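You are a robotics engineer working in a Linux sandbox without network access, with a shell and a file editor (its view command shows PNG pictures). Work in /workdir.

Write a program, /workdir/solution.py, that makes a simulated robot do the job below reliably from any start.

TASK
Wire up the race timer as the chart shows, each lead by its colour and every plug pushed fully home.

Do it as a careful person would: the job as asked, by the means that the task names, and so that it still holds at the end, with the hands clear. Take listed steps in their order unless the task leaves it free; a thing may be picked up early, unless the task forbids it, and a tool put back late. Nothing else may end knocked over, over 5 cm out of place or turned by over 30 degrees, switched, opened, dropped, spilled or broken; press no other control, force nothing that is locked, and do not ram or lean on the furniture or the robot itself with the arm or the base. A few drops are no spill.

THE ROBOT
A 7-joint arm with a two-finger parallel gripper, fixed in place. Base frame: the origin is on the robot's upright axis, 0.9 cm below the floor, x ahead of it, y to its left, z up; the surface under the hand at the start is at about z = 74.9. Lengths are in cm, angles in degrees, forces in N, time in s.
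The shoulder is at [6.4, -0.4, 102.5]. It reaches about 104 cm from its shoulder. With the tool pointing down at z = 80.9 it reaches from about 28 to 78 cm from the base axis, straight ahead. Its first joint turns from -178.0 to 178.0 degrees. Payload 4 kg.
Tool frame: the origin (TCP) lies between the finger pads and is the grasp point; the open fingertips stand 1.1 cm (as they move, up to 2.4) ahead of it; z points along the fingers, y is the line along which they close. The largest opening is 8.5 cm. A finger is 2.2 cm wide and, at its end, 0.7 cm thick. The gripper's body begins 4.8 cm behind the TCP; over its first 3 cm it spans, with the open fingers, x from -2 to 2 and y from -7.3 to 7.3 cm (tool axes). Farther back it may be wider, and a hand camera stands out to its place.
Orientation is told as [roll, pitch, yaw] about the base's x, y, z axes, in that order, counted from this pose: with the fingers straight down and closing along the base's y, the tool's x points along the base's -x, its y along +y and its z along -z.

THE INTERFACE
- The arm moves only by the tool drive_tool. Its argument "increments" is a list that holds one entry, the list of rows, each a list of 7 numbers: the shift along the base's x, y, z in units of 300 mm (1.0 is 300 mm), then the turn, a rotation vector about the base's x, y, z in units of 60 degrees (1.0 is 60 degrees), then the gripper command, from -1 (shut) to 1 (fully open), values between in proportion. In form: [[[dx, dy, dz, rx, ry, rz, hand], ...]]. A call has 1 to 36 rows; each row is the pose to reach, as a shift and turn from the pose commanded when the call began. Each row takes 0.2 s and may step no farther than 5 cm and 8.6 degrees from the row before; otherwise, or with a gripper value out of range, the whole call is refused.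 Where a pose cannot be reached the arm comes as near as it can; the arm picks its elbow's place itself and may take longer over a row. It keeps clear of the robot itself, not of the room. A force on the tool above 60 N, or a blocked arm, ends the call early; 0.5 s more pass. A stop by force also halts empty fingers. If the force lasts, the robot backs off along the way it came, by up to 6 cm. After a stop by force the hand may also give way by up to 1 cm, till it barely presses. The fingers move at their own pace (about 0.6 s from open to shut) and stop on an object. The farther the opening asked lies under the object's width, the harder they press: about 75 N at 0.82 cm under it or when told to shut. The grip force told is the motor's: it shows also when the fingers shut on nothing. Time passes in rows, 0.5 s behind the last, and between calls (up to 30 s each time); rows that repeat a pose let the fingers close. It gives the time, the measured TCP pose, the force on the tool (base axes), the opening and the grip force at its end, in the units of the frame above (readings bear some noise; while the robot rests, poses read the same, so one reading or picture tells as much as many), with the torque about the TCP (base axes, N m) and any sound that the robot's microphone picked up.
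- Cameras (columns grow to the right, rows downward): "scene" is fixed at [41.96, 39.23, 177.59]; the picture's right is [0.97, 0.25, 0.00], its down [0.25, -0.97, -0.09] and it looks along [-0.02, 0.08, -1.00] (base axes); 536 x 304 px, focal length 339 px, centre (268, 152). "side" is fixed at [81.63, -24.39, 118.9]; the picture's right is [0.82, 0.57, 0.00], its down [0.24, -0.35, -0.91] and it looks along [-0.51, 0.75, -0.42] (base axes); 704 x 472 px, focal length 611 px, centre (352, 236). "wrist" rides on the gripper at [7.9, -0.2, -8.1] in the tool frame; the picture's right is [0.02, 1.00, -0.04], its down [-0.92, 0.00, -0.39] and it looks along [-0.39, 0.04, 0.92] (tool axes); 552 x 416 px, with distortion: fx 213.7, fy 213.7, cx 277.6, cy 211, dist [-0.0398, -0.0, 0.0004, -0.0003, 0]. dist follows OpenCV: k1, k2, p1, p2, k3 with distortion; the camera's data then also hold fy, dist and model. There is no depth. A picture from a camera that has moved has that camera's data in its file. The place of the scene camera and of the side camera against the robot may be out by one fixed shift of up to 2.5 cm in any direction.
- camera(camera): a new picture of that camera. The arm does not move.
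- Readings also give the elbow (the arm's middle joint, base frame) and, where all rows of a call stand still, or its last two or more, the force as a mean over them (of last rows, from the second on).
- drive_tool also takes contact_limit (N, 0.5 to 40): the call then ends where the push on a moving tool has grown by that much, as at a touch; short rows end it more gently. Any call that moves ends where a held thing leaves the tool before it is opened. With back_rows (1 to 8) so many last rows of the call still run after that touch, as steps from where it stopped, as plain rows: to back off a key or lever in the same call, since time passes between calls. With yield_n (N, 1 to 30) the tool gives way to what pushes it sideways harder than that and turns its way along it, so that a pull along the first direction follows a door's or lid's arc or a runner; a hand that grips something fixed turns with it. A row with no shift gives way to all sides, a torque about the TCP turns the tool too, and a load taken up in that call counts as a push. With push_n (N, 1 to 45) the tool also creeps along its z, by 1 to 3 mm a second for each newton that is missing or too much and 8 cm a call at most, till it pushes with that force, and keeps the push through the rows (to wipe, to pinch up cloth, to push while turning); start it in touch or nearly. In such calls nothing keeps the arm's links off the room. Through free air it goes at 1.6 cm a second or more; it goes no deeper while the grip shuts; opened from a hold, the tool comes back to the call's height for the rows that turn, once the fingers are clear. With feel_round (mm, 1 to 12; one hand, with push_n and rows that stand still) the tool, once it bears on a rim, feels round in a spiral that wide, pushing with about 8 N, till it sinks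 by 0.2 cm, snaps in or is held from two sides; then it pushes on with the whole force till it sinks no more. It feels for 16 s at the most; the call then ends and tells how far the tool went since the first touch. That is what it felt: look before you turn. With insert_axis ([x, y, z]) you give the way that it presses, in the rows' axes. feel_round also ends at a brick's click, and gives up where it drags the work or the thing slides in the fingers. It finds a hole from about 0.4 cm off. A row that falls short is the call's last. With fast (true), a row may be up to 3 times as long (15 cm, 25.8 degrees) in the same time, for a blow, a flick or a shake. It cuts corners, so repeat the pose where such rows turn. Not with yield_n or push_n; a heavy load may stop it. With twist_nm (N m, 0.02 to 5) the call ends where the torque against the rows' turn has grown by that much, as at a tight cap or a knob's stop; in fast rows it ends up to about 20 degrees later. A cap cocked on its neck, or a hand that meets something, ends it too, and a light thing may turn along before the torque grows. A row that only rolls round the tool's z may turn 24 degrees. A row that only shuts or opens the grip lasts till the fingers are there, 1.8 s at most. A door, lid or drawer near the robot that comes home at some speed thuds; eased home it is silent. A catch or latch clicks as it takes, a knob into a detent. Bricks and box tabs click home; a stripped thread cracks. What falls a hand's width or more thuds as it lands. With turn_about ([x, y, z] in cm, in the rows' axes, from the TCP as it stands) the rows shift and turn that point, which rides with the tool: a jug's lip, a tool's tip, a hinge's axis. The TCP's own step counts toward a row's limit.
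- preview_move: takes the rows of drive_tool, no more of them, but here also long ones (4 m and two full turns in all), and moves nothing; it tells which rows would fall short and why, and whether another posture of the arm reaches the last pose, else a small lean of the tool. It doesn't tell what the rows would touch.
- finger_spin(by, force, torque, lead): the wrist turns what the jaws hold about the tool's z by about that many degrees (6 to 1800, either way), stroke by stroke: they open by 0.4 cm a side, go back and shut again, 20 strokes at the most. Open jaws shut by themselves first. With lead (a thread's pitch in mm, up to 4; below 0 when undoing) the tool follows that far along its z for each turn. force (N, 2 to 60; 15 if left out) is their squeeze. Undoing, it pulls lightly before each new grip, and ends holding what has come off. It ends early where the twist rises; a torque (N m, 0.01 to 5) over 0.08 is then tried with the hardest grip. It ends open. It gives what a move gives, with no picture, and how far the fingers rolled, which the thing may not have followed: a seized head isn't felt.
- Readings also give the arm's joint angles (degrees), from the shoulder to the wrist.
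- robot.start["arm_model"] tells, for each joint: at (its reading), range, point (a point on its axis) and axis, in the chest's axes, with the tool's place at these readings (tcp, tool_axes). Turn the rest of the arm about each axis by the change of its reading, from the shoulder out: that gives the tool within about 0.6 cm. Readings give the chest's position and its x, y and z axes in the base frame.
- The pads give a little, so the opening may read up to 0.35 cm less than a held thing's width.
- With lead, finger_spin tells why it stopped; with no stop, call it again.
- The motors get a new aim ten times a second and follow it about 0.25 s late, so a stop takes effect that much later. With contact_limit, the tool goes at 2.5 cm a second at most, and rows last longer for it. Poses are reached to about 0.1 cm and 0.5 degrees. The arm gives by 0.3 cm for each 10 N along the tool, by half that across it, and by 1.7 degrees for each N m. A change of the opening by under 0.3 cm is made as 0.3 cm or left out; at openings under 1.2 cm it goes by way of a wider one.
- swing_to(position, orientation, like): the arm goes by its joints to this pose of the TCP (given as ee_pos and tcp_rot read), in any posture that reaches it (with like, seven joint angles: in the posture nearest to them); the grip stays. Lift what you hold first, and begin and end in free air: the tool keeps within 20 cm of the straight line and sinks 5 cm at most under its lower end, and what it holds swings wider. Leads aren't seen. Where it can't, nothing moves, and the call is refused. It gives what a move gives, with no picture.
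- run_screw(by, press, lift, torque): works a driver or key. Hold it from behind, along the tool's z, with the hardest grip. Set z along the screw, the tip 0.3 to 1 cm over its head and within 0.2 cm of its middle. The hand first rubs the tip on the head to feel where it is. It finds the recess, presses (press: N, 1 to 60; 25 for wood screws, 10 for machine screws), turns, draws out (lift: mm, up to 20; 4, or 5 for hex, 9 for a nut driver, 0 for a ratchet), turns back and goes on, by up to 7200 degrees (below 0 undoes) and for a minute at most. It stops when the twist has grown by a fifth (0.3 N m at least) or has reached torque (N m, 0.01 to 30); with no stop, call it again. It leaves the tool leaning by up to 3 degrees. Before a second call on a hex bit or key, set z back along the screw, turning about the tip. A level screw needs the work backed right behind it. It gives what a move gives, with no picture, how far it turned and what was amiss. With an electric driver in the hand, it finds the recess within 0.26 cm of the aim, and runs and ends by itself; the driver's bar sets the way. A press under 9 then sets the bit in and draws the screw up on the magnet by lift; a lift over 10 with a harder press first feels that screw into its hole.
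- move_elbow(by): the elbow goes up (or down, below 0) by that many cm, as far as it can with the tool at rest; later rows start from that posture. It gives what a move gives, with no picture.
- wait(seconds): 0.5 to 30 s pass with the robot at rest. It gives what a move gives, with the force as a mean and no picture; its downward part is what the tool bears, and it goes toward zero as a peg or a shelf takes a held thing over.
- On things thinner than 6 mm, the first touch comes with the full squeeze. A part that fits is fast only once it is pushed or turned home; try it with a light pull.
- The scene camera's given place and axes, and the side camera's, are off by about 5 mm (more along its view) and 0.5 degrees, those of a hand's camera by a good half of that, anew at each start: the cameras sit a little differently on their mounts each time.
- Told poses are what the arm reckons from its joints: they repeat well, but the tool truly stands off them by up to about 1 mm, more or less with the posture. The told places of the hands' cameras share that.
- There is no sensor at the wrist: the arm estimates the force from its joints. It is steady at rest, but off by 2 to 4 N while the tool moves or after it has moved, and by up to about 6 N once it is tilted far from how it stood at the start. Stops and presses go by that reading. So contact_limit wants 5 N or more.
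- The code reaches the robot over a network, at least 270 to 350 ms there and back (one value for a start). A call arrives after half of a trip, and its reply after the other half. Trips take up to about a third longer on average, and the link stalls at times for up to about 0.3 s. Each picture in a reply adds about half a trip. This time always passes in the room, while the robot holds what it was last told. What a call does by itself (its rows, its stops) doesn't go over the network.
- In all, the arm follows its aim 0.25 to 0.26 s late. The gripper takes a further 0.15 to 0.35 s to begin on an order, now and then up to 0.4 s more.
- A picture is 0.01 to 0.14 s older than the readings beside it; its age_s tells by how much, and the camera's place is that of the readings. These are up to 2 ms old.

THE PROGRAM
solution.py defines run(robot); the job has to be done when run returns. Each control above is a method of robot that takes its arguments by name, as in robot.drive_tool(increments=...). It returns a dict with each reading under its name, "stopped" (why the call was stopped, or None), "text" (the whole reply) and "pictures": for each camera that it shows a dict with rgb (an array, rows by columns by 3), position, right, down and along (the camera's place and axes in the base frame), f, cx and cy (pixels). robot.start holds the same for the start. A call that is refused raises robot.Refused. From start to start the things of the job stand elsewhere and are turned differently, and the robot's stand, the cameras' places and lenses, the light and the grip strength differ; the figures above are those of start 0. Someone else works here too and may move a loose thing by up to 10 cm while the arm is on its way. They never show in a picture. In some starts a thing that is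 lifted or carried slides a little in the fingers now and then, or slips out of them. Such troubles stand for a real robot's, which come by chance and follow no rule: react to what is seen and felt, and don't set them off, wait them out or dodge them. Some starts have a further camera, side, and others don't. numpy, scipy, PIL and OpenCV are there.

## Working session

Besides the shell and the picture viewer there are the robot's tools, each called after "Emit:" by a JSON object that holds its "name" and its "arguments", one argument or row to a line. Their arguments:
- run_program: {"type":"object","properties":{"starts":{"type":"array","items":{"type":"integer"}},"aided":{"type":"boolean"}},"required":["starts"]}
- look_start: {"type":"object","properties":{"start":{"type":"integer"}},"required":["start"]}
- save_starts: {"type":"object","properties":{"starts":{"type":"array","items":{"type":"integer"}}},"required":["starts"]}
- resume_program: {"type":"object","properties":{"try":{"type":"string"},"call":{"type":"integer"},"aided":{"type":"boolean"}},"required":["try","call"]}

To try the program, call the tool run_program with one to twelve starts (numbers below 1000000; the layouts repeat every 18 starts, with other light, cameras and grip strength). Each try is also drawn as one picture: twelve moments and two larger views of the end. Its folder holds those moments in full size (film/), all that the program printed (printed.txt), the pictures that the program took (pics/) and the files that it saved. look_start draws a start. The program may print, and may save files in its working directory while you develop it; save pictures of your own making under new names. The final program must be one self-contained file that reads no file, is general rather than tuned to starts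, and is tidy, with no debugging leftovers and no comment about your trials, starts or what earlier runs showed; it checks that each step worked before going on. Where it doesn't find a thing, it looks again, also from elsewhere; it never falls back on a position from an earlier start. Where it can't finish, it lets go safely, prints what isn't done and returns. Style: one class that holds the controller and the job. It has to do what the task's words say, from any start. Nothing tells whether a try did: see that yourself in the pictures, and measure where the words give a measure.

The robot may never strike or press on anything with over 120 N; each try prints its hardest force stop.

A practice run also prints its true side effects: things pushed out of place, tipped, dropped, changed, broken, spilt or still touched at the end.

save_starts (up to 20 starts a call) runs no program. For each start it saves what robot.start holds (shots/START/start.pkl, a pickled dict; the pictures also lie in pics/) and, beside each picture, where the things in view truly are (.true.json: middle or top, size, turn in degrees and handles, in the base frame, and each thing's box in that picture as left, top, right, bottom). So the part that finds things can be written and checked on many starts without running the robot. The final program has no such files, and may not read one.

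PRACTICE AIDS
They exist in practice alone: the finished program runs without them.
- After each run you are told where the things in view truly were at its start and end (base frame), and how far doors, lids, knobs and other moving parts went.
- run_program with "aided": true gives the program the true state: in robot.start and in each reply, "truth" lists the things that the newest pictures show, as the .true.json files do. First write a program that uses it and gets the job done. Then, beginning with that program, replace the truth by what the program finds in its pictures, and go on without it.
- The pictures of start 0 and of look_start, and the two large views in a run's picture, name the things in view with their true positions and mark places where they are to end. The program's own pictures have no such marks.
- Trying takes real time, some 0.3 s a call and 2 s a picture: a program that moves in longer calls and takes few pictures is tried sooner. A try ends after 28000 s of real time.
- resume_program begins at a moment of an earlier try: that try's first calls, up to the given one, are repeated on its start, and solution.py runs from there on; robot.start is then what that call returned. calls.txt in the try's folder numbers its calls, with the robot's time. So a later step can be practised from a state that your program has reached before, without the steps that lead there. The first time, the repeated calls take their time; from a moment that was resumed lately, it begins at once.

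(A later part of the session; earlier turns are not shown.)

```bash
cd /workdir; cat src/g_job.py src/z_tail.py
```

```text
    # ------------------------------------------------------------------ finding a plug

    def open_sockets(self, colour):
        return [name for name in self.wiring[colour] if name not in self.seated]

    def look_round(self, middle, distance, sights):
        """Pictures of a place, one for each of these rows of SEARCH_VIEWS."""
        views = []
        for aside, beyond, turned, tilt in sights:
            views += self.look_at(middle + self.row.way * aside + self.row.away * beyond, distance, spread=0.3,
                                  wish=self.leaning(self.row.heading + turned / 2, tilt) @ self.turn(0, turned / 2))
        return views

    def locate(self, colour):
        """Looks for the lead's loose plugs, from more and more places until they are all found."""
        wanted, anchor = len(self.open_sockets(colour)), self.anchor_of(colour)
        middle = np.mean([self.sockets[name] for name in self.wiring[colour]], 0) + self.row.away * 13
        if anchor is not None and self.is_short(colour):
            middle = anchor + self.row.away * 8
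        middle[2] = self.bench + 1.0
        views = self.look_round(middle, 27, SEARCH_VIEWS[:3])
        if len(views) == 3 and self.dragging(views):
            self.shake_off(middle)
            views = self.look_round(middle, 27, SEARCH_VIEWS[:3])
        plugs = self.find_plugs(views, colour, middle, 34)[:wanted]
        for sight in SEARCH_VIEWS[3:]:
            if len(plugs) == wanted or (plugs and len(views) >= 5):
                break
            views += self.look_round(middle, 27, [sight])
            plugs = self.find_plugs(views, colour, middle, 34)[:wanted]
        self.trace_leads(views, middle, 30)
        return plugs, views

    def inspect(self, plug, views):
        """Measures a plug anew from close by, which adds to the views; gives None if it isn't there."""
        earlier = len(views) - 2
        for _ in range(1 if plug.flat else 2):
            views += self.look_at(plug.position, 18, views[earlier:], spread=0.5, colour=plug.colour)
        plug = self.plug_at(views, plug.colour, plug.position)
        self.trace_leads(views, plug.position, 14)
        return plug if plug.flaw < 0.33 else None

    def still_there(self, plug):
        """Tells from a new picture whether the plug lies as it was measured."""
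        cutouts = [self.cutout(self.photo(), plug.colour, plug.position, 0.1)]
        shifts = np.array(list(product(np.arange(-1.2, 1.3, 0.2), repeat=2))) @ cutouts[0].axes.T[:2]
        costs = (self.mismatch(cutouts, plug.colour, plug.position + shifts, plug.axes, reach=0.7) ** 2).sum(-1)
        here = costs[np.linalg.norm(shifts, axis=-1) < 0.3].min()
        return here < min(costs.min() + 0.25, 1.5)

    # ------------------------------------------------------------------ handling a plug

    def holding(self, grip):
        """Whether the jaws have the plug, by its faces or its edges; a cord is too thin to be told from nothing."""
        return grip.plug.cord > 0 or 1.0 < self.reading["grip_width"] < 2.15

    def close_on(self, grip):
        """From the posture before a grip, brings the jaws round the plug and shuts them; tells whether they hold it."""
        if grip.opening != self.opening:
            self.drive(opening=grip.opening)
        self.drive(grip.position + grip.axes[:, 2] * 0.25 * (grip.plug.cord > 0), grip.axes, step=0.4, contact_limit=9)
        short = (grip.position - self.aim_position) @ grip.axes[:, 2]
        if short < 0.35:
            self.drive(opening=0.0)
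            grip.hold = grip.hold + [0.0, 0.0, max(short, 0.0)]
            grip.firm_push = np.clip(0.55 * self.reading["gripper_force"], 10.0, FIRM_PUSH)
            if self.holding(grip):
                return True
        self.let_go()
        return False

    def let_go(self, widest=OPEN):
        """Opens the jaws as far as there is room and draws them back, stepping aside if a cord catches on a finger."""
        least = max(self.opening, NARROW, min(self.reading["grip_width"], 2.0) + 0.6)
        self.drive(opening=max([least] + [opening for opening in np.arange(widest, least, -0.7)
                                          if self.hand_gaps(self.aim_position, self.aim_axes, opening, [])[0] > 0.1]))
        for _ in range(4):
            if self.drive(self.aim_position - self.aim_axes[:, 2] * RETREAT, step=0.5, contact_limit=8):
                break
            self.drive(self.aim_position + self.aim_axes @ [2.5, 0.0, 1.0], step=0.5, contact_limit=12)
        if self.opening != OPEN:
            self.drive(opening=OPEN)

    def shake_off(self, place):
        """Frees the hand of a lead that hangs on it, by opening it and turning it to and fro above a place."""
        for turned, height in ((0, 15), (60, 15), (-60, 15), (0, 24)):
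            axes = self.leaning(self.azimuth(place - self.shoulder) + turned, 0)
            self.travel(self.inverse(place + UP * height, axes, 0.0, 1))
            self.drive(opening=WIDE)
        self.drive(opening=OPEN)

    def carry(self, move):
        """Lifts the plug and takes it along its route; where that fails, it is put back."""
        self.drive(self.aim_position + UP * LIFT, step=1.0)
        for passed, joints in enumerate(move.route[1:], 1):
            if not (self.holding(move.grip) and self.swing(joints) and self.holding(move.grip)):
                self.lay_down(move.grip, move.route[:passed][::-1])
                return False
        return True

    def lay_down(self, grip, route=()):
        """Takes the plug along a route, if it is still in the hand, lowers it and lets go."""
        if all(self.holding(grip) and self.swing(joints) for joints in route) and self.holding(grip):
            self.drive(self.aim_position - UP * LIFT, step=0.4, contact_limit=8)
        self.let_go(WIDE)

    def follow_slide(self, grip):
        """Looks at the held plug and brings the grip up to date if the plug has moved between the jaws."""
        hold, slant, flaw = self.fit_held(self.photo(), grip)
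        hold[1] = 0.0
        turned = abs(slant - grip.slant) > 11 and grip.slant > 55 and self.reading["grip_width"] < 1.7
        if flaw < 0.35 and (turned or np.linalg.norm(hold - grip.hold) > 0.15):
            grip.hold, grip.slant = hold, slant if turned else grip.slant

    def finger_room(self):
        """How far the fingers are above the housings."""
        return self.finger_height(*self.measured_pose()) - self.row.origin[2]

    def press(self, grip, axes, idle, limit):
        """Pushes down step by step, up to a force or until the plug has snapped in and bears.

        The tool gives way sideways but is steered to keep these axes; a plug that jams is wiggled about its pin.
        """
        lever, wiggle, stuck = UP * 2.3 - axes @ grip.hold, np.eye(3), 0
        for _ in range(24):
            (position, bent), force, snapped = self.measured_pose(), self.force() - idle, self.snapped
            needed = grip.firm_push if snapped else limit
            deeper = np.clip(0.035 * (needed + 3 - force[2]), 0.0 if stuck else 0.12, 0.5)
            pivot = self.aim_position - wiggle @ lever + force * [0.02, 0.02, 0.0] * (force[2] > 6.0) - UP * deeper
            spin = UP * 4 * (-1) ** stuck + axes[:, 1] * 3 * (-1) ** (stuck // 2)
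            wiggle = Rotation.from_rotvec(spin * (stuck > 0), degrees=True).as_matrix()
            self.drive(pivot + wiggle @ lever, wiggle @ axes @ bent.T @ self.aim_axes)
            push, sunk = self.force()[2] - idle[2], position[2] - self.measured_pose()[0][2]
            stuck = stuck + 1 if push > grip.firm_push and sunk < 0.3 and not self.snapped else 0
            if stuck > 6 or (snapped == self.snapped and needed < min(push, FULL_PUSH)):
                break
            if self.finger_room() < (2.0 if grip.plug.cord else 0.15) or not self.holding(grip):
                break

    def ease_off(self):
        """Takes the push off without pulling."""
        position, axes = self.measured_pose()
        self.drive(position - UP * 0.1, axes)

    def feel_for_hole(self, grip, axes):
        """Rubs the pin round till it sinks, relaxes the arm and turns the tool back to these axes about the tip."""
        tip = grip.hold - axes.T @ UP * (BODY_HALF[2] + self.pin_length(grip.colour))
        self.drive(rest=5, push_n=12, feel_round=7, insert_axis=[0, 0, -1])
        self.swing(self.joints(), self.measured_pose())
        self.drive(self.aim_position + (self.aim_axes - axes) @ tip - UP * 0.3, axes)

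    def way_left(self, grip, name):
        """How far the held plug has yet to go down, unless it has slid between the jaws."""
        position, axes = self.measured_pose()
        return 0.0 if self.snapped else (position + axes @ grip.hold - self.seat_of(name))[2]

    def pin_is_in(self, grip, name):
        pin = self.pin_length(grip.colour)
        return self.way_left(grip, name) < max(pin - 0.6, 0.6 * pin)

    def push_by_shoulder(self, place, axes, idle):
        """Pushes on the top of a plug that stands no higher than this place, with the jaws round its sleeve."""
        corner = np.array([-FINGER_HALF_WIDTH, 0.0, FINGER_TIP - 0.3])
        collar = Record(plug=Record(cord=SLEEVE_LENGTH), hold=corner - axes.T @ UP * BODY_HALF[2], firm_push=FIRM_PUSH)
        self.drive(opening=NARROW)
        self.drive(place - axes @ collar.hold, axes, step=0.4, contact_limit=12)
        self.drive(opening=1.8 * SLEEVE_RADII[0])
        self.press(collar, axes, idle, FULL_PUSH)
        self.ease_off()

    def push_home(self, grip, name, axes, idle):
        """Pushes the held plug home, by its shoulder if the grip won't do it; tells whether its pin is in."""
        rise = max(self.way_left(grip, name), 0.0)
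        self.press(grip, axes, idle, FULL_PUSH)
        bears = self.snapped and self.finger_room() > 0.2
        self.ease_off()
        if not self.pin_is_in(grip, name):
            return False
        if not (bears and self.snapped):
            self.push_by_shoulder(self.seat_of(name) + UP * (rise + 0.7), axes, idle)
        if self.snapped or self.felt_home[name]:
            self.felt_home[name] += 1
        return True

    def insert(self, grip, name, home, axes):
        """Lowers the plug, feels for the hole if need be and pushes it home; tells whether its pin is in."""
        above = home + UP * self.pin_length(grip.colour)
        self.drive(above + UP * 1.2, axes, step=1.0)
        self.aim_position, self.aim_axes = self.measured_pose()
        if not (self.drive(above + UP * 0.6, axes) and self.holding(grip)):
            return False
        idle, self.snapped, self.felt_home[name] = self.force(), False, 0
        self.press(grip, axes, idle, min(LIGHT_PUSH, grip.firm_push))
        if self.holding(grip) and not self.pin_is_in(grip, name):
            self.ease_off()
            self.feel_for_hole(grip, axes)
        if self.holding(grip) and (self.pin_is_in(grip, name) or self.way_left(grip, name) < 0.9):
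            return self.push_home(grip, name, axes, idle)
        self.ease_off()
        return False

    def plug_in(self, move):
        """Puts the held plug into its socket and pushes it home; one that doesn't take is laid back."""
        grip, name = move.grip, move.socket
        waiting, heading = (self.aim_position, self.aim_axes), self.azimuth(self.aim_axes[:, 2])
        for ahead in (0.0, -0.5, 0.5):
            self.follow_slide(grip)
            axes = self.leaning(heading, grip.slant)
            home = self.seat_of(name) - axes @ grip.hold + self.level(heading) * ahead
            joints = self.inverse_near(home, axes, self.joints())
            if not (self.joint_room(joints) > 0 and self.posture_gaps(joints, HOLDING, [])[0] > -0.3):
                break
            if self.insert(grip, name, home, axes):
                self.seated[name] = grip.colour
                self.seated_axes[name] = axes @ self.turn(1, -grip.slant)
                self.curls[name] = self.curl_of(grip, axes)
                if self.felt_home[name]:
                    self.tried.clear()
                else:
                    self.doubtful.add(name)
                self.let_go()
                return
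            if not self.holding(grip):
                break
            self.drive(np.array([*self.aim_position[:2], waiting[0][2] + 0.5]), step=0.5)
            self.aim_position, self.aim_axes = self.measured_pose()
            self.drive(*waiting, step=1.0)
        self.lay_down(grip, move.route[-2::-1])

    def confirm(self, name):
        """Makes sure of a plug that may have come loose: it is pressed home again, or its socket counts as open."""
        colour, seat = self.seated[name], self.seat_of(name)
        views = self.look_round(seat, 22, SEARCH_VIEWS[:3])
        self.trace_leads(views, seat, 20)
        gone = self.vacant(name, views)
        del self.seated[name]
        if gone:
            return
        plug = Record(colour=colour, position=seat + UP * 0.3, axes=self.seated_axes[name], cord=0.0)
        grips = self.best_grips(plug, SLANT_COSTS, 3)
        grip = next((grip for grip in grips if self.travel(grip.before) and self.close_on(grip)), None)
        if grip:
            self.snapped = False
            self.push_home(grip, name, grip.axes, self.force())
        self.seated[name] = colour
        if grip:
            self.let_go()

    def next_move(self, colour):
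        """Looks at the lead and plans what to do with it next; what has been tried in vain counts as costlier."""
        names = self.open_sockets(colour)
        plugs, views = self.locate(colour)
        pairs = min((list(zip(plugs, order)) for order in permutations(names)),
                    key=lambda pairs: sum(((plug.position - self.sockets[name]) ** 2).sum() for plug, name in pairs))
        moves, measured = [], []

        def consider(move, kind, extra):
            if move:
                move.kind = kind
                move.cost += extra + max(move.grip.cost - 12, 0) + 9 * self.tried[colour, kind]
                moves.append(move)

        def none_under(cost):
            return all(move.cost >= cost for move in moves)

        for plug, name in sorted(pairs, key=lambda pair: names.index(pair[1])):
            plug = self.inspect(plug, views) if none_under(23) else None
            if plug:
                measured.append(plug)
                consider(self.plan_seating(plug, name), name, 8 * names.index(name))
        for plug in measured:
            if none_under(28):
                consider(self.plan_laying(plug, self.laying_goals), "laying", 22)
            if none_under(32) and len(names) == 1 and self.is_short(colour):
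                consider(self.plan_cord_pull(colour, plug, self.standing_goals), "standing", 16)
            if none_under(36):
                consider(self.plan_cord_pull(colour, plug, self.laying_goals), "pull", 22)
        if not measured:
            self.tried[colour, "search"] += 1
            if self.tried[colour, "search"] > 1:
                consider(self.plan_cord_pull(colour, next(iter(plugs), None), self.laying_goals), "pull", 0)
        return min(moves, key=lambda move: move.cost, default=None)

    def serve(self, colour):
        """One attempt to get the lead's next plug in, or at least to where it can be taken better."""
        move = self.next_move(colour)
        if not move:
            return
        self.tried[colour, move.kind] += 1
        grip = move.grip
        if not (self.travel(grip.before) and (grip.plug.cord or self.still_there(grip.plug)) and self.close_on(grip)):
            return
        if self.carry(move):
            if move.socket:
                self.plug_in(move)
            else:
                self.lay_down(grip)
        if self.anchor_of(colour) is not None:
            self.lead_points[colour] = self.arch_of(colour, [] if move.socket else self.forward(move.route[-1:])[0])

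    # ------------------------------------------------------------------ the job

    def settle_doubts(self):
        for name in sorted(self.doubtful):
            self.doubtful.discard(name)
            if name in self.seated:
                self.confirm(name)

    def check_sockets(self):
        """Looks along the row, from above and from low down, for plugs that are out or stand higher than the rest."""
        rises = {}
        for along in (30, 13, -13, -30):
            middle = self.row.origin + self.row.way * along
            above, beside = self.look_round(middle, 26, SEARCH_VIEWS[:3]), []
            self.trace_leads(above, middle, 20)
            for _ in range(3):
                beside += self.look_at(middle + UP, 18, beside, slants=(55, 65))
            for name in (name for name in self.seated if abs(SOCKETS[name] - along) < 8):
                if self.vacant(name, above) or not self.felt_home[name]:
                    self.doubtful.add(name)
                elif beside:
                    rises[name] = self.rise_of(name, beside)
        self.doubtful |= {name for name, rise in rises.items()
                          if rise > np.median(list(rises.values())) + 0.13 * self.felt_home[name]}

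    def wire_up(self):
        """One round over the leads that are still loose; the short ones go first, as the long ones arch over them."""
        self.settle_doubts()
        for colour in sorted(self.wiring, key=self.span_of):
            for _ in range(10):
                if self.open_sockets(colour):
                    self.serve(colour)
                    self.settle_doubts()
        self.check_sockets()

    def run(self):
        self.drive(opening=OPEN)
        if not (self.survey() or self.survey()):
            print("Not done: the timer's sockets or the chart were not found, so nothing is wired.")
            return
        for _ in range(4):
            try:
                self.wire_up()
            except (self.robot.Refused, ValueError) as error:
                print(f"A step had to be given up: {error}")
                self.let_go()
                continue
            if len(self.seated) == len(SOCKETS) and not self.doubtful:
                break
        self.look_at(self.row.origin, 45, spread=0.2, wish=self.leaning(self.row.heading, 12))
        for colour, names in self.wiring.items():
            for name in names:
                if name not in self.seated or name in self.doubtful:
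                    print(f"Not done: the {colour} lead is not home in socket {name}.")

def run(robot):
    RaceTimerJob(robot).run()
```

```bash
cd /workdir; printf '\n\ndef run(robot):\n    RaceTimerJob(robot).run()\n' > src/z_tail.py; cat src/*.py > solution.py; python3 -m py_compile solution.py && echo ok; awk 'length>120' solution.py; tail -8 solution.py; cp solution.py old/final4.py; rm -rf old/src8; cp -r src old/src8; grep -n "truth\|open(\|print(" solution.py; python3 -m pyflakes solution.py 2>&1 | head
```

```text
ok
        for colour, names in self.wiring.items():
            for name in names:
                if name not in self.seated or name in self.doubtful:
                    print(f"Not done: the {colour} lead is not home in socket {name}.")


def run(robot):
    RaceTimerJob(robot).run()
1646:            print("Not done: the timer's sockets or the chart were not found, so nothing is wired.")
1652:                print(f"A step had to be given up: {error}")
1661:                    print(f"Not done: the {colour} lead is not home in socket {name}.")
python3.13: No module named pyflakes
```

```bash
cd /workdir; cat src/c_cam.py src/d_row.py
```

```text
    # ------------------------------------------------------------------ cameras

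    def read_hand_camera(self):
        """Notes where the hand camera sits on the tool and which way each of its pixels looks."""
        self.mount_error = np.zeros(6)
        view = self.make_view(self.robot.start["pictures"]["wrist"])
        position, axes = self.measured_pose()
        self.lens_position = axes.T @ (view.position - position)
        height, width = view.rgb.shape[:2]
        pixels = np.stack(np.meshgrid(np.arange(width), np.arange(height)), -1).astype(float)
        matrix = np.array([[view.focal[0], 0, view.centre[0]], [0, view.focal[1], view.centre[1]], [0, 0, 1]])
        flat = cv2.undistortPointsIter(pixels.reshape(-1, 1, 2), matrix, view.distortion, None, None, (3, 20, 1e-6))
        self.pixel_rays = self.unit(np.dstack([flat.reshape(height, width, 2), np.ones((height, width))]))

    def make_view(self, picture):
        axes = Rotation.from_matrix(np.column_stack([picture["right"], picture["down"], picture["along"]])).as_matrix()
        view = Record(rgb=np.asarray(picture["rgb"]), told=(np.array(picture["position"], float), axes),
                      focal=np.array([picture["f"], picture.get("fy", picture["f"])], float),
                      centre=np.array([picture["cx"], picture["cy"]]) - 0.5,
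                      distortion=np.array(picture.get("dist", np.zeros(5)), float),
                      tool=self.measured_pose(), opening=float(self.reading["grip_width"]), layers=None)
        self.place_view(view, self.mount_error)
        return view

    @staticmethod
    def place_view(view, error):
        position, axes = view.told
        view.position = position + axes @ error[:3]
        view.axes = axes @ Rotation.from_rotvec(error[3:], degrees=True).as_matrix()

    def photo(self):
        return self.make_view(self.listen(self.robot.camera(camera="wrist"))["pictures"]["wrist"])

    @staticmethod
    def project(view, points):
        """Pixels and depths of points; those behind the camera or far beside it come out off the picture."""
        local = (points - view.position) @ view.axes
        depth = np.maximum(local[..., 2], 1e-3)
        x, y = local[..., 0] / depth, local[..., 1] / depth
        square = np.minimum(x * x + y * y, 4.0)
        k1, k2, p1, p2, k3 = view.distortion
        gain = 1 + square * (k1 + square * (k2 + square * k3))
        pixels = np.stack([x * gain + 2 * p1 * x * y + p2 * (square + 2 * x * x),
                           y * gain + p1 * (square + 2 * y * y) + 2 * p2 * x * y], -1) * view.focal + view.centre
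        return np.where((square < 4.0)[..., None], pixels, -99.0), depth

    @staticmethod
    def in_picture(view, pixels, border=0):
        size = np.array(view.rgb.shape[1::-1])
        return ((pixels >= border) & (pixels <= size - 1 - border)).all(-1)

    @staticmethod
    def sample(image, pixels):
        """The image's values at a two-dimensional array of pixels."""
        return cv2.remap(image, pixels.astype(np.float32), None, cv2.INTER_LINEAR, borderMode=cv2.BORDER_REPLICATE)

    def look_at(self, target, distance, earlier=(), spread=1.0, wish=None, colour=None, slants=(0, 42)):
        """A list with a picture of a point from a free spot: from a new side, or with the tool near the wished axes."""
        count = 800
        uniform = self.random.uniform
        headings = self.azimuth(target - self.shoulder) + uniform(-80, 80, count)
        tilts = uniform(slants[0] / 2 - 15, slants[1] + 13, count)
        axes = self.leaning(headings, tilts) @ self.turn(0, uniform(-25, 25, count))
        sight = (self.turn(1, -8 + spread * uniform(-16, 16, count))
                 @ self.turn(0, spread * uniform(-30, 30, count)))[..., 2]
        ranges = distance * uniform(1.0, 1.5, count)
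        position = target - self.apply(axes, self.lens_position + sight * ranges[:, None])
        joints = self.inverse_near(position, axes, np.array([0, 0, 0, 0, 0, 60, 0.0]))
        usable = self.joint_room(joints) > 4
        joints, axes, ranges, sight = joints[usable], axes[usable], ranges[usable], self.apply(axes, sight)[usable]
        if not usable.any():
            return []
        solid, soft = self.posture_gaps(joints, self.opening, self.keep_out())
        slant = np.degrees(np.arccos(-sight[:, 2]))
        score = (-0.15 * np.abs(joints - self.joints()).max(-1) - 25 * (ranges / distance - 1)
                 - np.maximum(slant - slants[1], 0) - 3 * np.maximum(slants[0] - slant, 0)
                 - 15 * np.maximum(3 - soft, 0))
        if wish is not None:
            score -= np.degrees(Rotation.from_matrix(axes @ wish.T).magnitude())
        elif earlier:
            before = self.unit(target - np.array([view.position for view in earlier]))
            score += np.minimum(np.degrees(np.arccos(np.clip(sight @ before.T, -1, 1))).min(-1), 42)
        if colour:
            score -= 60 * self.hidden_share(target, target - sight * ranges[:, None], colour)
        for best, tolerance in zip((k for k in np.argsort(-score) if solid[k] > 2.0), (0.8, 0.8, 1.5, 3, 6, 20)):
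            if self.travel(joints[best], tolerance):
                return [self.photo()]
        return []

    def housing_hits(self, origins, rays, grown=0.0):
        """For each housing, how far along the rays it is met; infinite where it is missed."""
        start = (origins - self.row.origin) @ self.row.axes
        way = rays @ self.row.axes
        inverse = 1.0 / np.where(np.abs(way) < 1e-9, 1e-9, way)
        hits = []
        for middle, half, _ in self.row.boxes:
            centre, slack = (middle - start) * inverse, (half + grown) * np.abs(inverse)
            enter, leave = (centre - slack).max(-1), (centre + slack).min(-1)
            hits.append(np.where((enter < leave) & (leave > 0), enter, np.inf))
        return hits

    def hidden_share(self, target, eyes, colour):
        """How much of a plug at the target is behind a housing, or in front of one of its colour, from each eye."""
        points = target + np.array(list(product((-1.5, 0, 1.5), (-1.5, 0, 1.5), (0.0,))))
        offsets = points - eyes[:, None]
        hits = self.housing_hits(eyes[:, None], self.unit(offsets))
        hidden = np.min(hits, 0) < np.linalg.norm(offsets, axis=-1)
        for hit, (_, _, paint) in zip(hits, self.row.boxes):
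            if paint == colour:
                hidden |= np.isfinite(hit)
        return hidden.mean(-1)

    # ------------------------------------------------------------------ the units and the chart

    def ring_scores(self, view, middle, half_size, grain):
        """How much each point of a level square looks like a socket: a pale ring round a dark hole."""
        rim = int(1.4 / grain)
        steps = np.arange(-int(half_size / grain) - rim, int(half_size / grain) + rim + 1) * grain
        points = middle + np.stack([*np.meshgrid(steps, steps), np.zeros((len(steps),) * 2)], -1)
        pixels, _ = self.project(view, points)
        patch = self.sample(np.sqrt(view.rgb.min(-1).astype(np.float32)), pixels)
        radius = np.hypot(*np.mgrid[-rim:rim + 1, -rim:rim + 1]) * grain
        ring = np.clip((RING_RADIUS - radius) / 0.2 + 0.5, 0, 1) * np.clip((radius - 0.33) / 0.2 + 0.5, 0, 1)
        scores = cv2.matchTemplate(patch - patch.mean(), ring.astype(np.float32), cv2.TM_CCOEFF_NORMED)
        inner = np.s_[rim:-rim, rim:-rim]
        contrast = (ndimage.maximum_filter(patch, 2 * rim) - ndimage.minimum_filter(patch, 2 * rim))[inner]
        return scores * (self.in_picture(view, pixels[inner], 6) & (contrast > 1.0)), points[inner]

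    @staticmethod
    def socket_places(size):
        """Where the sockets lie along the row; the timer's own spread with its size."""
        return np.array([place * (size if len(name) == 1 else 1.0) for name, place in SOCKETS.items()])

    def match_row(self, view):
        """Looks for the pattern of eight sockets in one picture; gives how many fit, its middle, way and size."""
        middle = np.array([*self.shoulder[:2], self.bench + HOUSING_HEIGHT])
        scores, points = self.ring_scores(view, middle, 90.0, 0.2)
        peaks = (scores == ndimage.maximum_filter(scores, 9)) & (scores > 0.45)
        order = np.argsort(-scores[peaks])[:40]
        rings, weights = points[peaks][order], scores[peaks][order]
        a, b = np.triu_indices(len(rings), 1)
        spans = np.linalg.norm(rings[b] - rings[a], axis=-1)
        best = Record(score=0.0, count=0)
        for size in np.arange(0.9, 1.07, 0.015):
            places = self.socket_places(size)
            for first, second in combinations(places, 2):
                pairs = np.flatnonzero((spans > 15) & (np.abs(spans / (second - first) - 0.98) < 0.08))
                if len(pairs) == 0:
                    continue
                ways = (rings[b[pairs]] - rings[a[pairs]]) / (second - first)
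                spots = rings[a[pairs], None] + (places - first)[:, None] * ways[:, None]
                misses = np.linalg.norm(spots[:, :, None] - rings, axis=-1)
                fits = (weights * np.clip(1.5 - misses / 0.4, 0, 1)).max(-1)
                k = fits.sum(-1).argmax()
                if fits[k].sum() > best.score:
                    middle = view.position + (spots[k].mean(0) - view.position) / np.linalg.norm(ways[k])
                    best = Record(score=fits[k].sum(), count=int((fits[k] > 0.25).sum()), middle=middle,
                                  way=self.unit(ways[k]), size=size)
        return best

    def set_row(self, middle, way, size):
        """The row's frame: x away from the robot, y along the row, its origin level with the sockets."""
        away = np.cross(way, UP)
        away *= np.sign(away @ (middle - self.shoulder))
        boxes = [(np.array([0.0, place, -HOUSING_HEIGHT * size]),
                  np.array([HOUSING_HALF_DEPTH, half, HOUSING_HEIGHT]) * size, paint)
                 for place, half, paint in HOUSINGS]
        self.row = Record(origin=middle, axes=np.array([away, way, UP]).T, size=size, boxes=boxes,
                          away=away, way=way, heading=float(self.azimuth(away)))
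        self.bench = middle[2] - HOUSING_HEIGHT * size
        self.sockets = {name: middle + way * place for name, place in zip(SOCKETS, self.socket_places(size))}

    def find_row(self):
        """Finds the row roughly: in the first pictures, or else by panning the hand camera high over the bench."""
        def views():
            for name in ("scene", "wrist"):
                yield self.make_view(self.robot.start["pictures"][name])
            here = self.azimuth(self.aim_position - self.shoulder)
            for heading in sorted(range(-60, 91, 30), key=lambda heading: abs(heading - here)):
                position = self.shoulder + self.level(heading) * 36 + UP * 7
                if self.travel(self.inverse(position, self.leaning(heading, 18), 0.0, 1)):
                    yield self.photo()
                    yield self.make_view(self.robot.camera(camera="scene")["pictures"]["scene"])

        for view in views():
            match = self.match_row(view)
            if match.count < 6:
                continue
            across = np.cross(match.way, UP)
            spots = np.array([[match.middle + match.way * (SOCKETS[gate] + a) + across * b
                               for a in (-2.2, 2.2) for b in (-1, 0, 1)] for gate in ("START", "GOAL")])
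            paint = np.median(self.sample(view.rgb, self.project(view, spots)[0]), 1) + 1.0
            greenness = paint[:, 1] / paint[:, 0]
            self.set_row(match.middle, match.way * np.sign(greenness[0] - greenness[1]), match.size)
            yield

    def find_ring(self, view, guess, reach):
        """The pixel of the socket near the guessed point, or None."""
        scores, points = self.ring_scores(view, guess, reach, 0.05)
        i, j = np.unravel_index(scores.argmax(), scores.shape)
        if scores[i, j] < 0.68 or min(i, j) == 0 or max(i, j) == len(scores) - 1:
            return None
        shift = [(low - high) / (2 * (low + high - 2 * peak) - 1e-9)
                 for low, peak, high in (scores[i, j - 1:j + 2], scores[i - 1:i + 2, j])]
        pixel = self.project(view, points[i, j] + np.array([*shift, 0.0]) * 0.05)[0]
        return pixel if self.in_picture(view, pixel, 14) else None

    def adjust_row(self, views, reach):
        """Fits the row and the hand camera's mounting to the sockets in the pictures; tells whether they agree."""
        sightings = [(view, index, pixel) for view in views for index, point in enumerate(self.sockets.values())
                     for pixel in [self.find_ring(view, point, reach)] if pixel is not None]
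        if len(sightings) < 6:
            return False
        start = np.r_[self.row.origin, self.azimuth(self.row.way), self.row.size, self.mount_error]

        def misses(x):
            for view in views:
                self.place_view(view, x[5:])
            points = x[:3] + np.outer(self.socket_places(x[4]), self.level(x[3]))
            errors = [self.project(view, points[index])[0] - pixel for view, index, pixel in sightings]
            return np.r_[np.ravel(errors) / 0.4, x[5:8] / 0.2, x[8:] / 0.3, (x[2] - start[2]) / 2.0]

        fit = least_squares(misses, start, loss="soft_l1", f_scale=1.5, x_scale="jac")
        self.set_row(fit.x[:3], self.level(fit.x[3]), fit.x[4])
        self.mount_error = fit.x[5:]
        return np.median(np.abs(misses(fit.x)[:-7])) < 2.0 and len(sightings) >= 2 * len(views)

    def chart_pose(self, guesses):
        """Origin (middle of the lower edge) and axes of the board for rows of: away, along, turn."""
        origin = self.row.origin + guesses[..., :2] @ self.row.axes.T[:2]
        origin[..., 2] = self.bench
        return origin, self.turn(2, self.row.heading - 90 + guesses[..., 2]) @ self.turn(0, CHART_SLOPE)

    def read_chart(self, view):
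        """Finds the chart by its four coloured lines and reads which colour joins which sockets."""
        tints, brightness = self.tints(view)
        gaps = np.dstack([ndimage.distance_transform_edt(tint < 0.25 * brightness + 4) for tint in tints.values()])
        heights = [line[0] for line in CHART_LINES]
        on = np.array([(x, y, 0.0) for y in heights for x in np.linspace(-7.7, 6.9, 8)])
        off = np.array([(x, y - drop, 0.0) for y in heights for x, drop in ((-9.5, 0), (8.7, 0), (-4, 1.8), (4, 1.8))])

        def gaps_at(guesses, points):
            origin, axes = self.chart_pose(guesses)
            places = origin[:, None] + points @ np.swapaxes(axes, 1, 2) * guesses[:, 3:, None]
            pixels, depth = self.project(view, places)
            found = self.sample(gaps, pixels) * (depth / view.focal[0])[..., None]
            return np.where(self.in_picture(view, pixels)[..., None], np.minimum(found, 3.0), 3.0)

        def judge(guesses):
            lines = gaps_at(guesses, on).reshape(len(guesses), 4, -1, 4).mean(2)
            stray = np.maximum(0.6 - gaps_at(guesses, off).min(-1), 0).mean(-1)
            return lines.min(2).mean(1) + lines.min(1).mean(1) + 2 * stray, lines

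        guesses = np.array(list(product(np.arange(12, 46, 1.5), np.arange(-30, 31, 2.5), range(-35, 36, 7), [1.0])))
        for width in (1.0, 0.7, 0.5, 0.3, 0.2, 0.1):
            leaders = guesses[np.argsort(judge(guesses)[0])[:20]]
            guesses = np.repeat(leaders, 60, 0) + self.random.normal(size=(1200, 4)) * [1.0, 1.5, 4.0, 0.02] * width
            guesses = np.vstack([leaders, guesses])
            guesses[:, 3] = np.clip(guesses[:, 3], 0.9, 1.1)
        costs, lines = judge(guesses)
        best = costs.argmin()
        colours = [list(HUES)[k] for k in lines[best].argmin(1)]
        if costs[best] > 0.5 or len(set(colours)) < 4:
            return False
        origin, axes = self.chart_pose(guesses[best])
        self.chart = Record(origin=origin, axes=axes, half_width=CHART_HALF_WIDTH * guesses[best, 3])
        self.wiring = {colour: line[1:] for colour, line in zip(colours, CHART_LINES)}
        return True

    def find_chart(self):
        for aside, tilt, height in ((0, 55, 32), (20, 50, 32), (-20, 50, 32), (0, 42, 40)):
            heading = self.azimuth(self.row.origin + self.row.away * 30 - self.shoulder)
            position = self.shoulder + self.level(heading + aside) * 47
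            position[2] = self.bench + height
            joints = self.inverse_near(position, self.leaning(heading - aside, tilt), np.zeros(7))
            if self.travel(joints) and self.read_chart(self.photo()):
                return True
        return False

    def survey(self):
        """Finds the sockets and the chart, and calibrates the hand camera on the sockets."""
        for _ in self.find_row():
            views = self.look_at(self.row.origin, 40, spread=0.2, wish=self.leaning(self.row.heading, 12))
            match = self.match_row(views[0]) if views else None
            if match and match.count >= 5:
                self.set_row(match.middle, match.way * np.sign(match.way @ self.row.way), match.size)
                break
        else:
            return False
        if not self.find_chart():
            return False
        for along, turned, tilt in SURVEY_VIEWS:
            target = self.row.origin + self.row.way * along
            wish = self.leaning(self.azimuth(target - self.shoulder) + turned, tilt)
            views += self.look_at(target, 21, spread=0.3, wish=wish)
            self.adjust_row(views, 1.5)
        return self.adjust_row(views, 0.5)
```

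Emit:
{"name": "run_program", "arguments": {
  "starts": [4014,4015,4016,4017,4018,4019,4020,4021,4022,4023,4024,4025]
}}

```text
start 4014: the program ran to its end; ended at 1063 s after 467 calls; force stops 0; side effects: none; picture: runs/042_start4014/film.png
truly, at the start (base frame, cm): yellow timer lead middle [41.4, 62.3, 75.4]; yellow plug middle [33.6, 61.2, 75.7], turned -33.0 degrees; yellow plug middle [42.4, 54.0, 75.7], turned -37.0 degrees; green timer lead middle [34.0, 68.4, 75.2]; green plug middle [17.8, 66.8, 75.7], turned -26.0 degrees; green plug middle [38.1, 56.1, 75.7], turned -72.0 degrees; red timer lead middle [63.7, 40.9, 75.4]; red plug middle [68.2, 24.1, 75.7], turned -41.0 degrees; red plug middle [47.1, 45.2, 75.7], turned -41.0 degrees; blue timer lead middle [59.6, 39.5, 75.3]; blue plug middle [62.1, 35.6, 75.7], turned -26.0 degrees; blue plug middle [55.6, 30.9, 75.7], turned -8.0 degrees
truly, at the end (base frame, cm): yellow timer lead middle [19.4, 55.2, 86.7]; yellow plug middle [15.7, 57.9, 80.6], turned 7.0 degrees; yellow plug middle [22.8, 51.3, 80.6], turned 7.0 degrees; green timer lead middle [17.2, 56.4, 89.8]; green plug middle [8.4, 64.7, 79.6], turned -8.0 degrees; green plug middle [26.8, 47.6, 79.6], turned 7.0 degrees; red timer lead middle [54.5, 26.9, 86.1]; red plug middle [60.4, 16.4, 79.6], turned -53.0 degrees; red plug middle [42.0, 33.5, 79.6], turned -83.0 degrees; blue timer lead middle [49.3, 26.4, 86.9]; blue plug middle [53.1, 23.2, 80.4], turned 33.0 degrees; blue plug middle [46.0, 29.7, 80.4], turned 37.0 degrees

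start 4015: the program ran to its end; ended at 1033 s after 462 calls; force stops 0; side effects: none; picture: runs/042_start4015/film.png
truly, at the start (base frame, cm): yellow timer lead middle [24.0, 62.0, 74.3]; yellow plug middle [16.8, 58.3, 74.7], turned -18.0 degrees; yellow plug middle [27.1, 54.9, 74.7], turned -27.0 degrees; green timer lead middle [28.0, 65.4, 74.3]; green plug middle [13.6, 70.7, 74.7], turned -53.0 degrees; green plug middle [34.6, 49.8, 74.7], turned -46.0 degrees; red timer lead middle [61.5, 41.0, 74.3]; red plug middle [62.1, 23.4, 74.7], turned -45.0 degrees; red plug middle [45.0, 46.1, 74.7], turned -55.0 degrees; blue timer lead middle [62.7, 39.3, 74.3]; blue plug middle [57.8, 32.8, 74.7], turned -83.0 degrees; blue plug middle [55.8, 43.6, 74.7], turned -75.0 degrees
truly, at the end (base frame, cm): yellow timer lead middle [14.0, 50.1, 85.6]; yellow plug middle [10.2, 53.4, 79.5], turned 16.0 degrees; yellow plug middle [18.1, 47.1, 79.5], turned 47.0 degrees; green timer lead middle [11.7, 53.5, 83.5]; green plug middle [2.4, 59.6, 78.6], turned -19.0 degrees; green plug middle [22.2, 43.7, 78.6], turned 15.0 degrees; red timer lead middle [46.4, 21.4, 88.1]; red plug middle [57.7, 15.1, 78.6], turned -43.0 degrees; red plug middle [38.0, 31.0, 78.6], turned -89.0 degrees; blue timer lead middle [46.6, 25.7, 85.0]; blue plug middle [49.9, 21.4, 79.3], turned -93.0 degrees; blue plug middle [42.1, 27.7, 79.3], turned 86.0 degrees

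start 4016: the program ran to its end; ended at 1186 s after 504 calls; force stops 0; side effects: none; picture: runs/042_start4016/film.png
truly, at the start (base frame, cm): yellow timer lead middle [39.9, 65.6, 74.6]; yellow plug middle [33.5, 65.6, 75.0], turned -23.0 degrees; yellow plug middle [37.9, 59.8, 75.0], turned -89.0 degrees; green timer lead middle [43.0, 61.5, 74.6]; green plug middle [32.3, 78.4, 75.0], turned -113.0 degrees; green plug middle [37.0, 49.2, 75.0], turned -109.0 degrees; red timer lead middle [68.4, 27.9, 74.6]; red plug middle [69.1, 10.9, 75.0], turned -68.0 degrees; red plug middle [53.2, 34.8, 75.0], turned -50.0 degrees; blue timer lead middle [58.9, 27.3, 74.6]; blue plug middle [56.6, 21.0, 75.0], turned -85.0 degrees; blue plug middle [50.7, 28.7, 75.0], turned -54.0 degrees
truly, at the end (base frame, cm): yellow timer lead middle [24.9, 53.1, 85.4]; yellow plug middle [21.8, 57.0, 79.7], turned 120.0 degrees; yellow plug middle [27.3, 48.1, 79.7], turned -103.0 degrees; green timer lead middle [25.5, 56.3, 87.6]; green plug middle [16.6, 65.6, 78.7], turned -55.0 degrees; green plug middle [30.0, 43.7, 78.7], turned -79.0 degrees; red timer lead middle [48.7, 17.2, 83.2]; red plug middle [53.6, 5.0, 78.7], turned -48.0 degrees; red plug middle [40.3, 26.9, 78.7], turned -94.0 degrees; blue timer lead middle [46.8, 19.0, 85.0]; blue plug middle [48.4, 13.5, 79.5], turned -114.0 degrees; blue plug middle [43.0, 22.5, 79.5], turned 39.0 degrees

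start 4017: the program ran to its end; ended at 1021 s after 440 calls; force stops 0; side effects: none; picture: runs/042_start4017/film.png
truly, at the start (base frame, cm): yellow timer lead middle [33.2, 62.2, 75.1]; yellow plug middle [23.8, 64.0, 75.5], turned -84.0 degrees; yellow plug middle [32.6, 54.7, 75.5], turned -55.0 degrees; green timer lead middle [33.3, 67.0, 75.0]; green plug middle [17.3, 68.9, 75.5], turned -28.0 degrees; green plug middle [35.9, 51.8, 75.5], turned -61.0 degrees; red timer lead middle [64.1, 36.1, 75.0]; red plug middle [72.1, 19.2, 75.5], turned -30.0 degrees; red plug middle [46.8, 38.9, 75.5], turned -37.0 degrees; blue timer lead middle [60.9, 31.7, 75.1]; blue plug middle [60.9, 23.4, 75.5], turned -46.0 degrees; blue plug middle [52.4, 31.6, 75.5], turned -44.0 degrees
truly, at the end (base frame, cm): yellow timer lead middle [16.5, 51.2, 86.5]; yellow plug middle [12.9, 53.7, 80.4], turned 18.0 degrees; yellow plug middle [20.8, 47.9, 80.4], turned 43.0 degrees; green timer lead middle [15.7, 53.8, 89.5]; green plug middle [4.8, 59.7, 79.4], turned 4.0 degrees; green plug middle [25.1, 44.7, 79.4], turned 13.0 degrees; red timer lead middle [50.4, 23.7, 89.3]; red plug middle [61.9, 17.4, 79.4], turned -51.0 degrees; red plug middle [41.6, 32.5, 79.4], turned -87.0 degrees; blue timer lead middle [49.8, 27.2, 86.4]; blue plug middle [53.8, 23.4, 80.2], turned 17.0 degrees; blue plug middle [45.9, 29.2, 80.1], turned 43.0 degrees

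start 4018: the program ran to its end; ended at 1249 s after 533 calls; force stops 0; side effects: none; picture: runs/042_start4018/film.png
truly, at the start (base frame, cm): yellow timer lead middle [36.0, 71.8, 74.5]; yellow plug middle [30.6, 72.2, 74.9], turned -22.0 degrees; yellow plug middle [33.1, 64.0, 74.9], turned -62.0 degrees; green timer lead middle [32.4, 77.2, 74.4]; green plug middle [20.5, 77.6, 74.9], turned 6.0 degrees; green plug middle [41.0, 58.8, 74.9], turned -1.0 degrees; red timer lead middle [59.4, 42.0, 74.4]; red plug middle [63.1, 24.8, 74.9], turned -37.0 degrees; red plug middle [43.2, 43.0, 74.9], turned -36.0 degrees; blue timer lead middle [58.3, 39.5, 74.5]; blue plug middle [57.7, 32.0, 74.9], turned -35.0 degrees; blue plug middle [50.9, 36.4, 74.9], turned -36.0 degrees
truly, at the end (base frame, cm): yellow timer lead middle [18.7, 57.5, 85.6]; yellow plug middle [15.3, 61.2, 79.6], turned 2.0 degrees; yellow plug middle [21.9, 53.5, 79.7], turned 35.0 degrees; green timer lead middle [20.2, 61.2, 87.4]; green plug middle [8.7, 68.8, 78.7], turned -29.0 degrees; green plug middle [25.4, 49.5, 78.7], turned -69.0 degrees; red timer lead middle [44.6, 23.1, 87.4]; red plug middle [55.3, 15.1, 78.7], turned -45.0 degrees; red plug middle [38.6, 34.3, 78.7], turned -99.0 degrees; blue timer lead middle [46.0, 26.7, 85.7]; blue plug middle [48.7, 22.7, 79.4], turned -99.0 degrees; blue plug middle [42.1, 30.3, 79.4], turned -40.0 degrees

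start 4019: the program ran to its end; ended at 1479 s after 592 calls; force stops 0; side effects: none; picture: runs/042_start4019/film.png
truly, at the start (base frame, cm): yellow timer lead middle [40.7, 43.6, 74.4]; yellow plug middle [36.1, 48.8, 74.8], turned -116.0 degrees; yellow plug middle [33.8, 44.1, 74.8], turned -130.0 degrees; green timer lead middle [48.9, 53.0, 74.3]; green plug middle [33.4, 59.1, 74.8], turned -53.0 degrees; green plug middle [51.3, 35.1, 74.8], turned -7.0 degrees; red timer lead middle [65.1, 16.8, 74.4]; red plug middle [61.3, 0.5, 74.8], turned -72.0 degrees; red plug middle [51.5, 24.4, 74.8], turned -67.0 degrees; blue timer lead middle [61.7, 19.5, 74.4]; blue plug middle [63.6, 12.9, 74.8], turned -40.0 degrees; blue plug middle [53.2, 16.3, 74.8], turned -30.0 degrees
truly, at the end (base frame, cm): yellow timer lead middle [24.8, 42.6, 85.3]; yellow plug middle [21.4, 44.9, 79.8], turned 24.0 degrees; yellow plug middle [26.8, 37.0, 79.8], turned 45.0 degrees; green timer lead middle [24.5, 42.7, 87.7]; green plug middle [15.8, 53.1, 78.7], turned -81.0 degrees; green plug middle [29.9, 32.5, 78.7], turned 14.0 degrees; red timer lead middle [48.4, 6.0, 84.0]; red plug middle [55.8, -5.5, 78.7], turned -60.0 degrees; red plug middle [41.7, 15.2, 78.7], turned -60.0 degrees; blue timer lead middle [48.1, 6.4, 85.9]; blue plug middle [50.1, 2.7, 79.5], turned -130.0 degrees; blue plug middle [44.8, 10.6, 79.5], turned -139.0 degrees

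start 4020: the program ran to its end; ended at 1177 s after 522 calls; force stops 0; side effects: none; picture: runs/042_start4020/film.png
truly, at the start (base frame, cm): yellow timer lead middle [30.3, 70.2, 75.1]; yellow plug middle [22.5, 67.8, 75.5], turned -49.0 degrees; yellow plug middle [30.4, 62.6, 75.5], turned -35.0 degrees; green timer lead middle [30.5, 73.4, 75.0]; green plug middle [17.9, 68.4, 75.5], turned 12.0 degrees; green plug middle [40.9, 62.5, 75.5], turned -51.0 degrees; red timer lead middle [65.7, 47.8, 75.0]; red plug middle [76.9, 29.8, 75.5], turned 3.0 degrees; red plug middle [50.5, 49.0, 75.5], turned -20.0 degrees; blue timer lead middle [65.7, 40.4, 75.1]; blue plug middle [62.4, 34.1, 75.5], turned -71.0 degrees; blue plug middle [56.9, 42.1, 75.5], turned -83.0 degrees
truly, at the end (base frame, cm): yellow timer lead middle [17.1, 55.4, 86.7]; yellow plug middle [13.5, 57.8, 80.5], turned 12.0 degrees; yellow plug middle [21.1, 51.9, 80.5], turned 42.0 degrees; green timer lead middle [15.8, 59.4, 84.6]; green plug middle [5.6, 63.9, 79.5], turned 2.0 degrees; green plug middle [25.4, 48.6, 79.5], turned 16.0 degrees; red timer lead middle [51.0, 27.2, 89.9]; red plug middle [61.8, 20.5, 79.5], turned -43.0 degrees; red plug middle [42.0, 35.8, 79.5], turned -78.0 degrees; blue timer lead middle [49.8, 29.9, 86.7]; blue plug middle [53.8, 26.6, 80.3], turned 22.0 degrees; blue plug middle [46.3, 32.4, 80.2], turned 13.0 degrees

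start 4021: the program ran to its end; ended at 1069 s after 478 calls; force stops 0; side effects: none; picture: runs/042_start4021/film.png
truly, at the start (base frame, cm): yellow timer lead middle [56.3, 52.6, 73.7]; yellow plug middle [49.5, 51.1, 74.1], turned -21.0 degrees; yellow plug middle [57.7, 43.8, 74.1], turned -26.0 degrees; green timer lead middle [60.2, 54.6, 73.6]; green plug middle [44.1, 59.6, 74.1], turned -67.0 degrees; green plug middle [60.4, 39.1, 74.1], turned -45.0 degrees; red timer lead middle [78.6, 18.4, 73.6]; red plug middle [83.7, 3.3, 74.1], turned -64.0 degrees; red plug middle [63.9, 20.8, 74.1], turned -10.0 degrees; blue timer lead middle [76.4, 15.1, 73.7]; blue plug middle [70.0, 9.8, 74.1], turned -75.0 degrees; blue plug middle [70.4, 17.0, 74.1], turned -70.0 degrees
truly, at the end (base frame, cm): yellow timer lead middle [39.8, 44.4, 84.4]; yellow plug middle [36.1, 48.3, 78.7], turned -6.0 degrees; yellow plug middle [42.0, 39.4, 78.7], turned -58.0 degrees; green timer lead middle [38.6, 46.1, 86.7]; green plug middle [30.6, 56.6, 77.7], turned -51.0 degrees; green plug middle [44.9, 35.2, 77.7], turned -16.0 degrees; red timer lead middle [60.0, 5.9, 84.1]; red plug middle [70.0, -2.5, 77.7], turned -15.0 degrees; red plug middle [55.7, 19.0, 77.7], turned -36.0 degrees; blue timer lead middle [61.8, 11.1, 84.5]; blue plug middle [64.4, 5.9, 78.5], turned 6.0 degrees; blue plug middle [58.5, 14.7, 78.5], turned -6.0 degrees

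start 4022: the program ran to its end; ended at 1050 s after 465 calls; force stops 0; side effects: none; picture: runs/042_start4022/film.png
truly, at the start (base frame, cm): yellow timer lead middle [17.0, 62.8, 75.0]; yellow plug middle [9.2, 60.5, 75.4], turned -23.0 degrees; yellow plug middle [22.6, 54.4, 75.4], turned 12.0 degrees; green timer lead middle [26.1, 67.9, 74.9]; green plug middle [10.3, 73.3, 75.4], turned -43.0 degrees; green plug middle [35.9, 48.9, 75.4], turned 4.0 degrees; red timer lead middle [63.3, 43.0, 74.9]; red plug middle [66.5, 30.4, 75.4], turned -71.0 degrees; red plug middle [43.9, 45.2, 75.4], turned -55.0 degrees; blue timer lead middle [56.1, 34.5, 75.0]; blue plug middle [55.0, 28.1, 75.4], turned -63.0 degrees; blue plug middle [48.1, 32.3, 75.4], turned -39.0 degrees
truly, at the end (base frame, cm): yellow timer lead middle [11.5, 51.3, 86.3]; yellow plug middle [7.3, 53.5, 80.2], turned 19.0 degrees; yellow plug middle [15.3, 47.7, 80.2], turned 45.0 degrees; green timer lead middle [10.6, 55.0, 88.2]; green plug middle [-0.9, 59.3, 79.2], turned 5.0 degrees; green plug middle [19.7, 44.6, 79.2], turned 19.0 degrees; red timer lead middle [45.5, 22.7, 88.1]; red plug middle [56.9, 18.0, 79.2], turned -45.0 degrees; red plug middle [36.3, 32.7, 79.2], turned -86.0 degrees; blue timer lead middle [45.3, 27.4, 86.1]; blue plug middle [48.8, 23.8, 80.0], turned -90.0 degrees; blue plug middle [40.7, 29.6, 80.0], turned -26.0 degrees

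start 4023: the program ran to its end; ended at 1224 s after 537 calls; force stops 0; side effects: none; picture: runs/042_start4023/film.png
truly, at the start (base frame, cm): yellow timer lead middle [44.5, 55.1, 73.6]; yellow plug middle [37.0, 53.0, 74.0], turned -41.0 degrees; yellow plug middle [45.4, 46.6, 74.0], turned -19.0 degrees; green timer lead middle [43.3, 69.6, 73.5]; green plug middle [25.2, 76.4, 74.0], turned -62.0 degrees; green plug middle [54.0, 51.7, 74.0], turned 7.0 degrees; red timer lead middle [75.3, 40.5, 73.5]; red plug middle [78.6, 23.3, 74.0], turned -43.0 degrees; red plug middle [59.7, 43.0, 74.0], turned -33.0 degrees; blue timer lead middle [64.0, 35.6, 73.6]; blue plug middle [68.8, 26.7, 74.0], turned 0.0 degrees; blue plug middle [54.5, 35.1, 74.0], turned -48.0 degrees
truly, at the end (base frame, cm): yellow timer lead middle [27.9, 49.4, 84.8]; yellow plug middle [23.9, 52.3, 78.7], turned 6.0 degrees; yellow plug middle [31.2, 45.3, 78.7], turned -9.0 degrees; green timer lead middle [25.4, 49.3, 87.5]; green plug middle [16.8, 59.3, 77.8], turned -51.0 degrees; green plug middle [34.9, 41.6, 77.8], turned 6.0 degrees; red timer lead middle [57.4, 17.3, 87.6]; red plug middle [67.5, 9.6, 77.8], turned -1.0 degrees; red plug middle [49.4, 27.4, 77.8], turned -24.0 degrees; blue timer lead middle [57.7, 20.6, 84.5]; blue plug middle [60.4, 16.7, 78.5], turned -94.0 degrees; blue plug middle [53.1, 23.7, 78.5], turned -35.0 degrees

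start 4024: the program ran to its end; ended at 941 s after 428 calls; force stops 0; side effects: none; picture: runs/042_start4024/film.png
truly, at the start (base frame, cm): yellow timer lead middle [58.1, 8.6, 73.7]; yellow plug middle [53.9, 15.6, 74.1], turned -105.0 degrees; yellow plug middle [51.5, 5.4, 74.1], turned -116.0 degrees; green timer lead middle [65.9, 13.9, 73.6]; green plug middle [50.2, 20.1, 74.1], turned -59.0 degrees; green plug middle [63.4, -1.6, 74.1], turned -69.0 degrees; red timer lead middle [62.3, -27.9, 73.6]; red plug middle [54.9, -38.8, 74.1], turned -127.0 degrees; red plug middle [56.5, -7.4, 74.1], turned -140.0 degrees; blue timer lead middle [60.5, -20.1, 73.9]; blue plug middle [55.0, -27.3, 74.1], turned -77.0 degrees; blue plug middle [54.5, -14.9, 74.1], turned -80.0 degrees
truly, at the end (base frame, cm): yellow timer lead middle [40.8, 18.6, 84.6]; yellow plug middle [40.7, 23.5, 78.7], turned -8.0 degrees; yellow plug middle [40.2, 12.9, 78.7], turned -3.0 degrees; green timer lead middle [37.3, 19.8, 85.6]; green plug middle [41.2, 33.4, 77.8], turned -83.0 degrees; green plug middle [40.0, 7.8, 77.8], turned 32.0 degrees; red timer lead middle [35.3, -23.8, 84.7]; red plug middle [37.9, -37.5, 77.8], turned -107.0 degrees; red plug middle [39.1, -11.9, 77.8], turned -168.0 degrees; blue timer lead middle [38.3, -22.5, 84.7]; blue plug middle [38.4, -27.5, 78.5], turned 143.0 degrees; blue plug middle [38.9, -17.0, 78.5], turned 164.0 degrees

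start 4025: the program ran to its end; ended at 1035 s after 452 calls; force stops 0; side effects: none; picture: runs/042_start4025/film.png
truly, at the start (base frame, cm): yellow timer lead middle [33.6, 64.4, 73.9]; yellow plug middle [25.5, 59.0, 74.3], turned -46.0 degrees; yellow plug middle [35.4, 59.6, 74.3], turned -37.0 degrees; green timer lead middle [44.4, 64.2, 73.8]; green plug middle [28.2, 67.0, 74.3], turned -42.0 degrees; green plug middle [46.4, 47.3, 74.3], turned -52.0 degrees; red timer lead middle [59.3, 29.3, 73.9]; red plug middle [63.2, 14.2, 74.3], turned -54.0 degrees; red plug middle [44.2, 29.3, 74.3], turned -16.0 degrees; blue timer lead middle [56.7, 31.4, 73.9]; blue plug middle [50.3, 28.6, 74.3], turned -121.0 degrees; blue plug middle [52.5, 39.7, 74.3], turned -131.0 degrees
truly, at the end (base frame, cm): yellow timer lead middle [19.2, 52.3, 85.2]; yellow plug middle [16.3, 56.4, 79.1], turned -1.0 degrees; yellow plug middle [22.1, 48.1, 79.1], turned 44.0 degrees; green timer lead middle [20.8, 56.8, 86.9]; green plug middle [10.5, 64.7, 78.1], turned -38.0 degrees; green plug middle [25.1, 43.8, 78.1], turned -75.0 degrees; red timer lead middle [41.3, 15.1, 86.9]; red plug middle [51.2, 6.4, 78.1], turned -45.0 degrees; red plug middle [36.7, 27.3, 78.1], turned -95.0 degrees; blue timer lead middle [43.4, 19.5, 84.8]; blue plug middle [45.5, 14.6, 78.8], turned -130.0 degrees; blue plug middle [39.7, 23.0, 78.8], turned -46.0 degrees
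```

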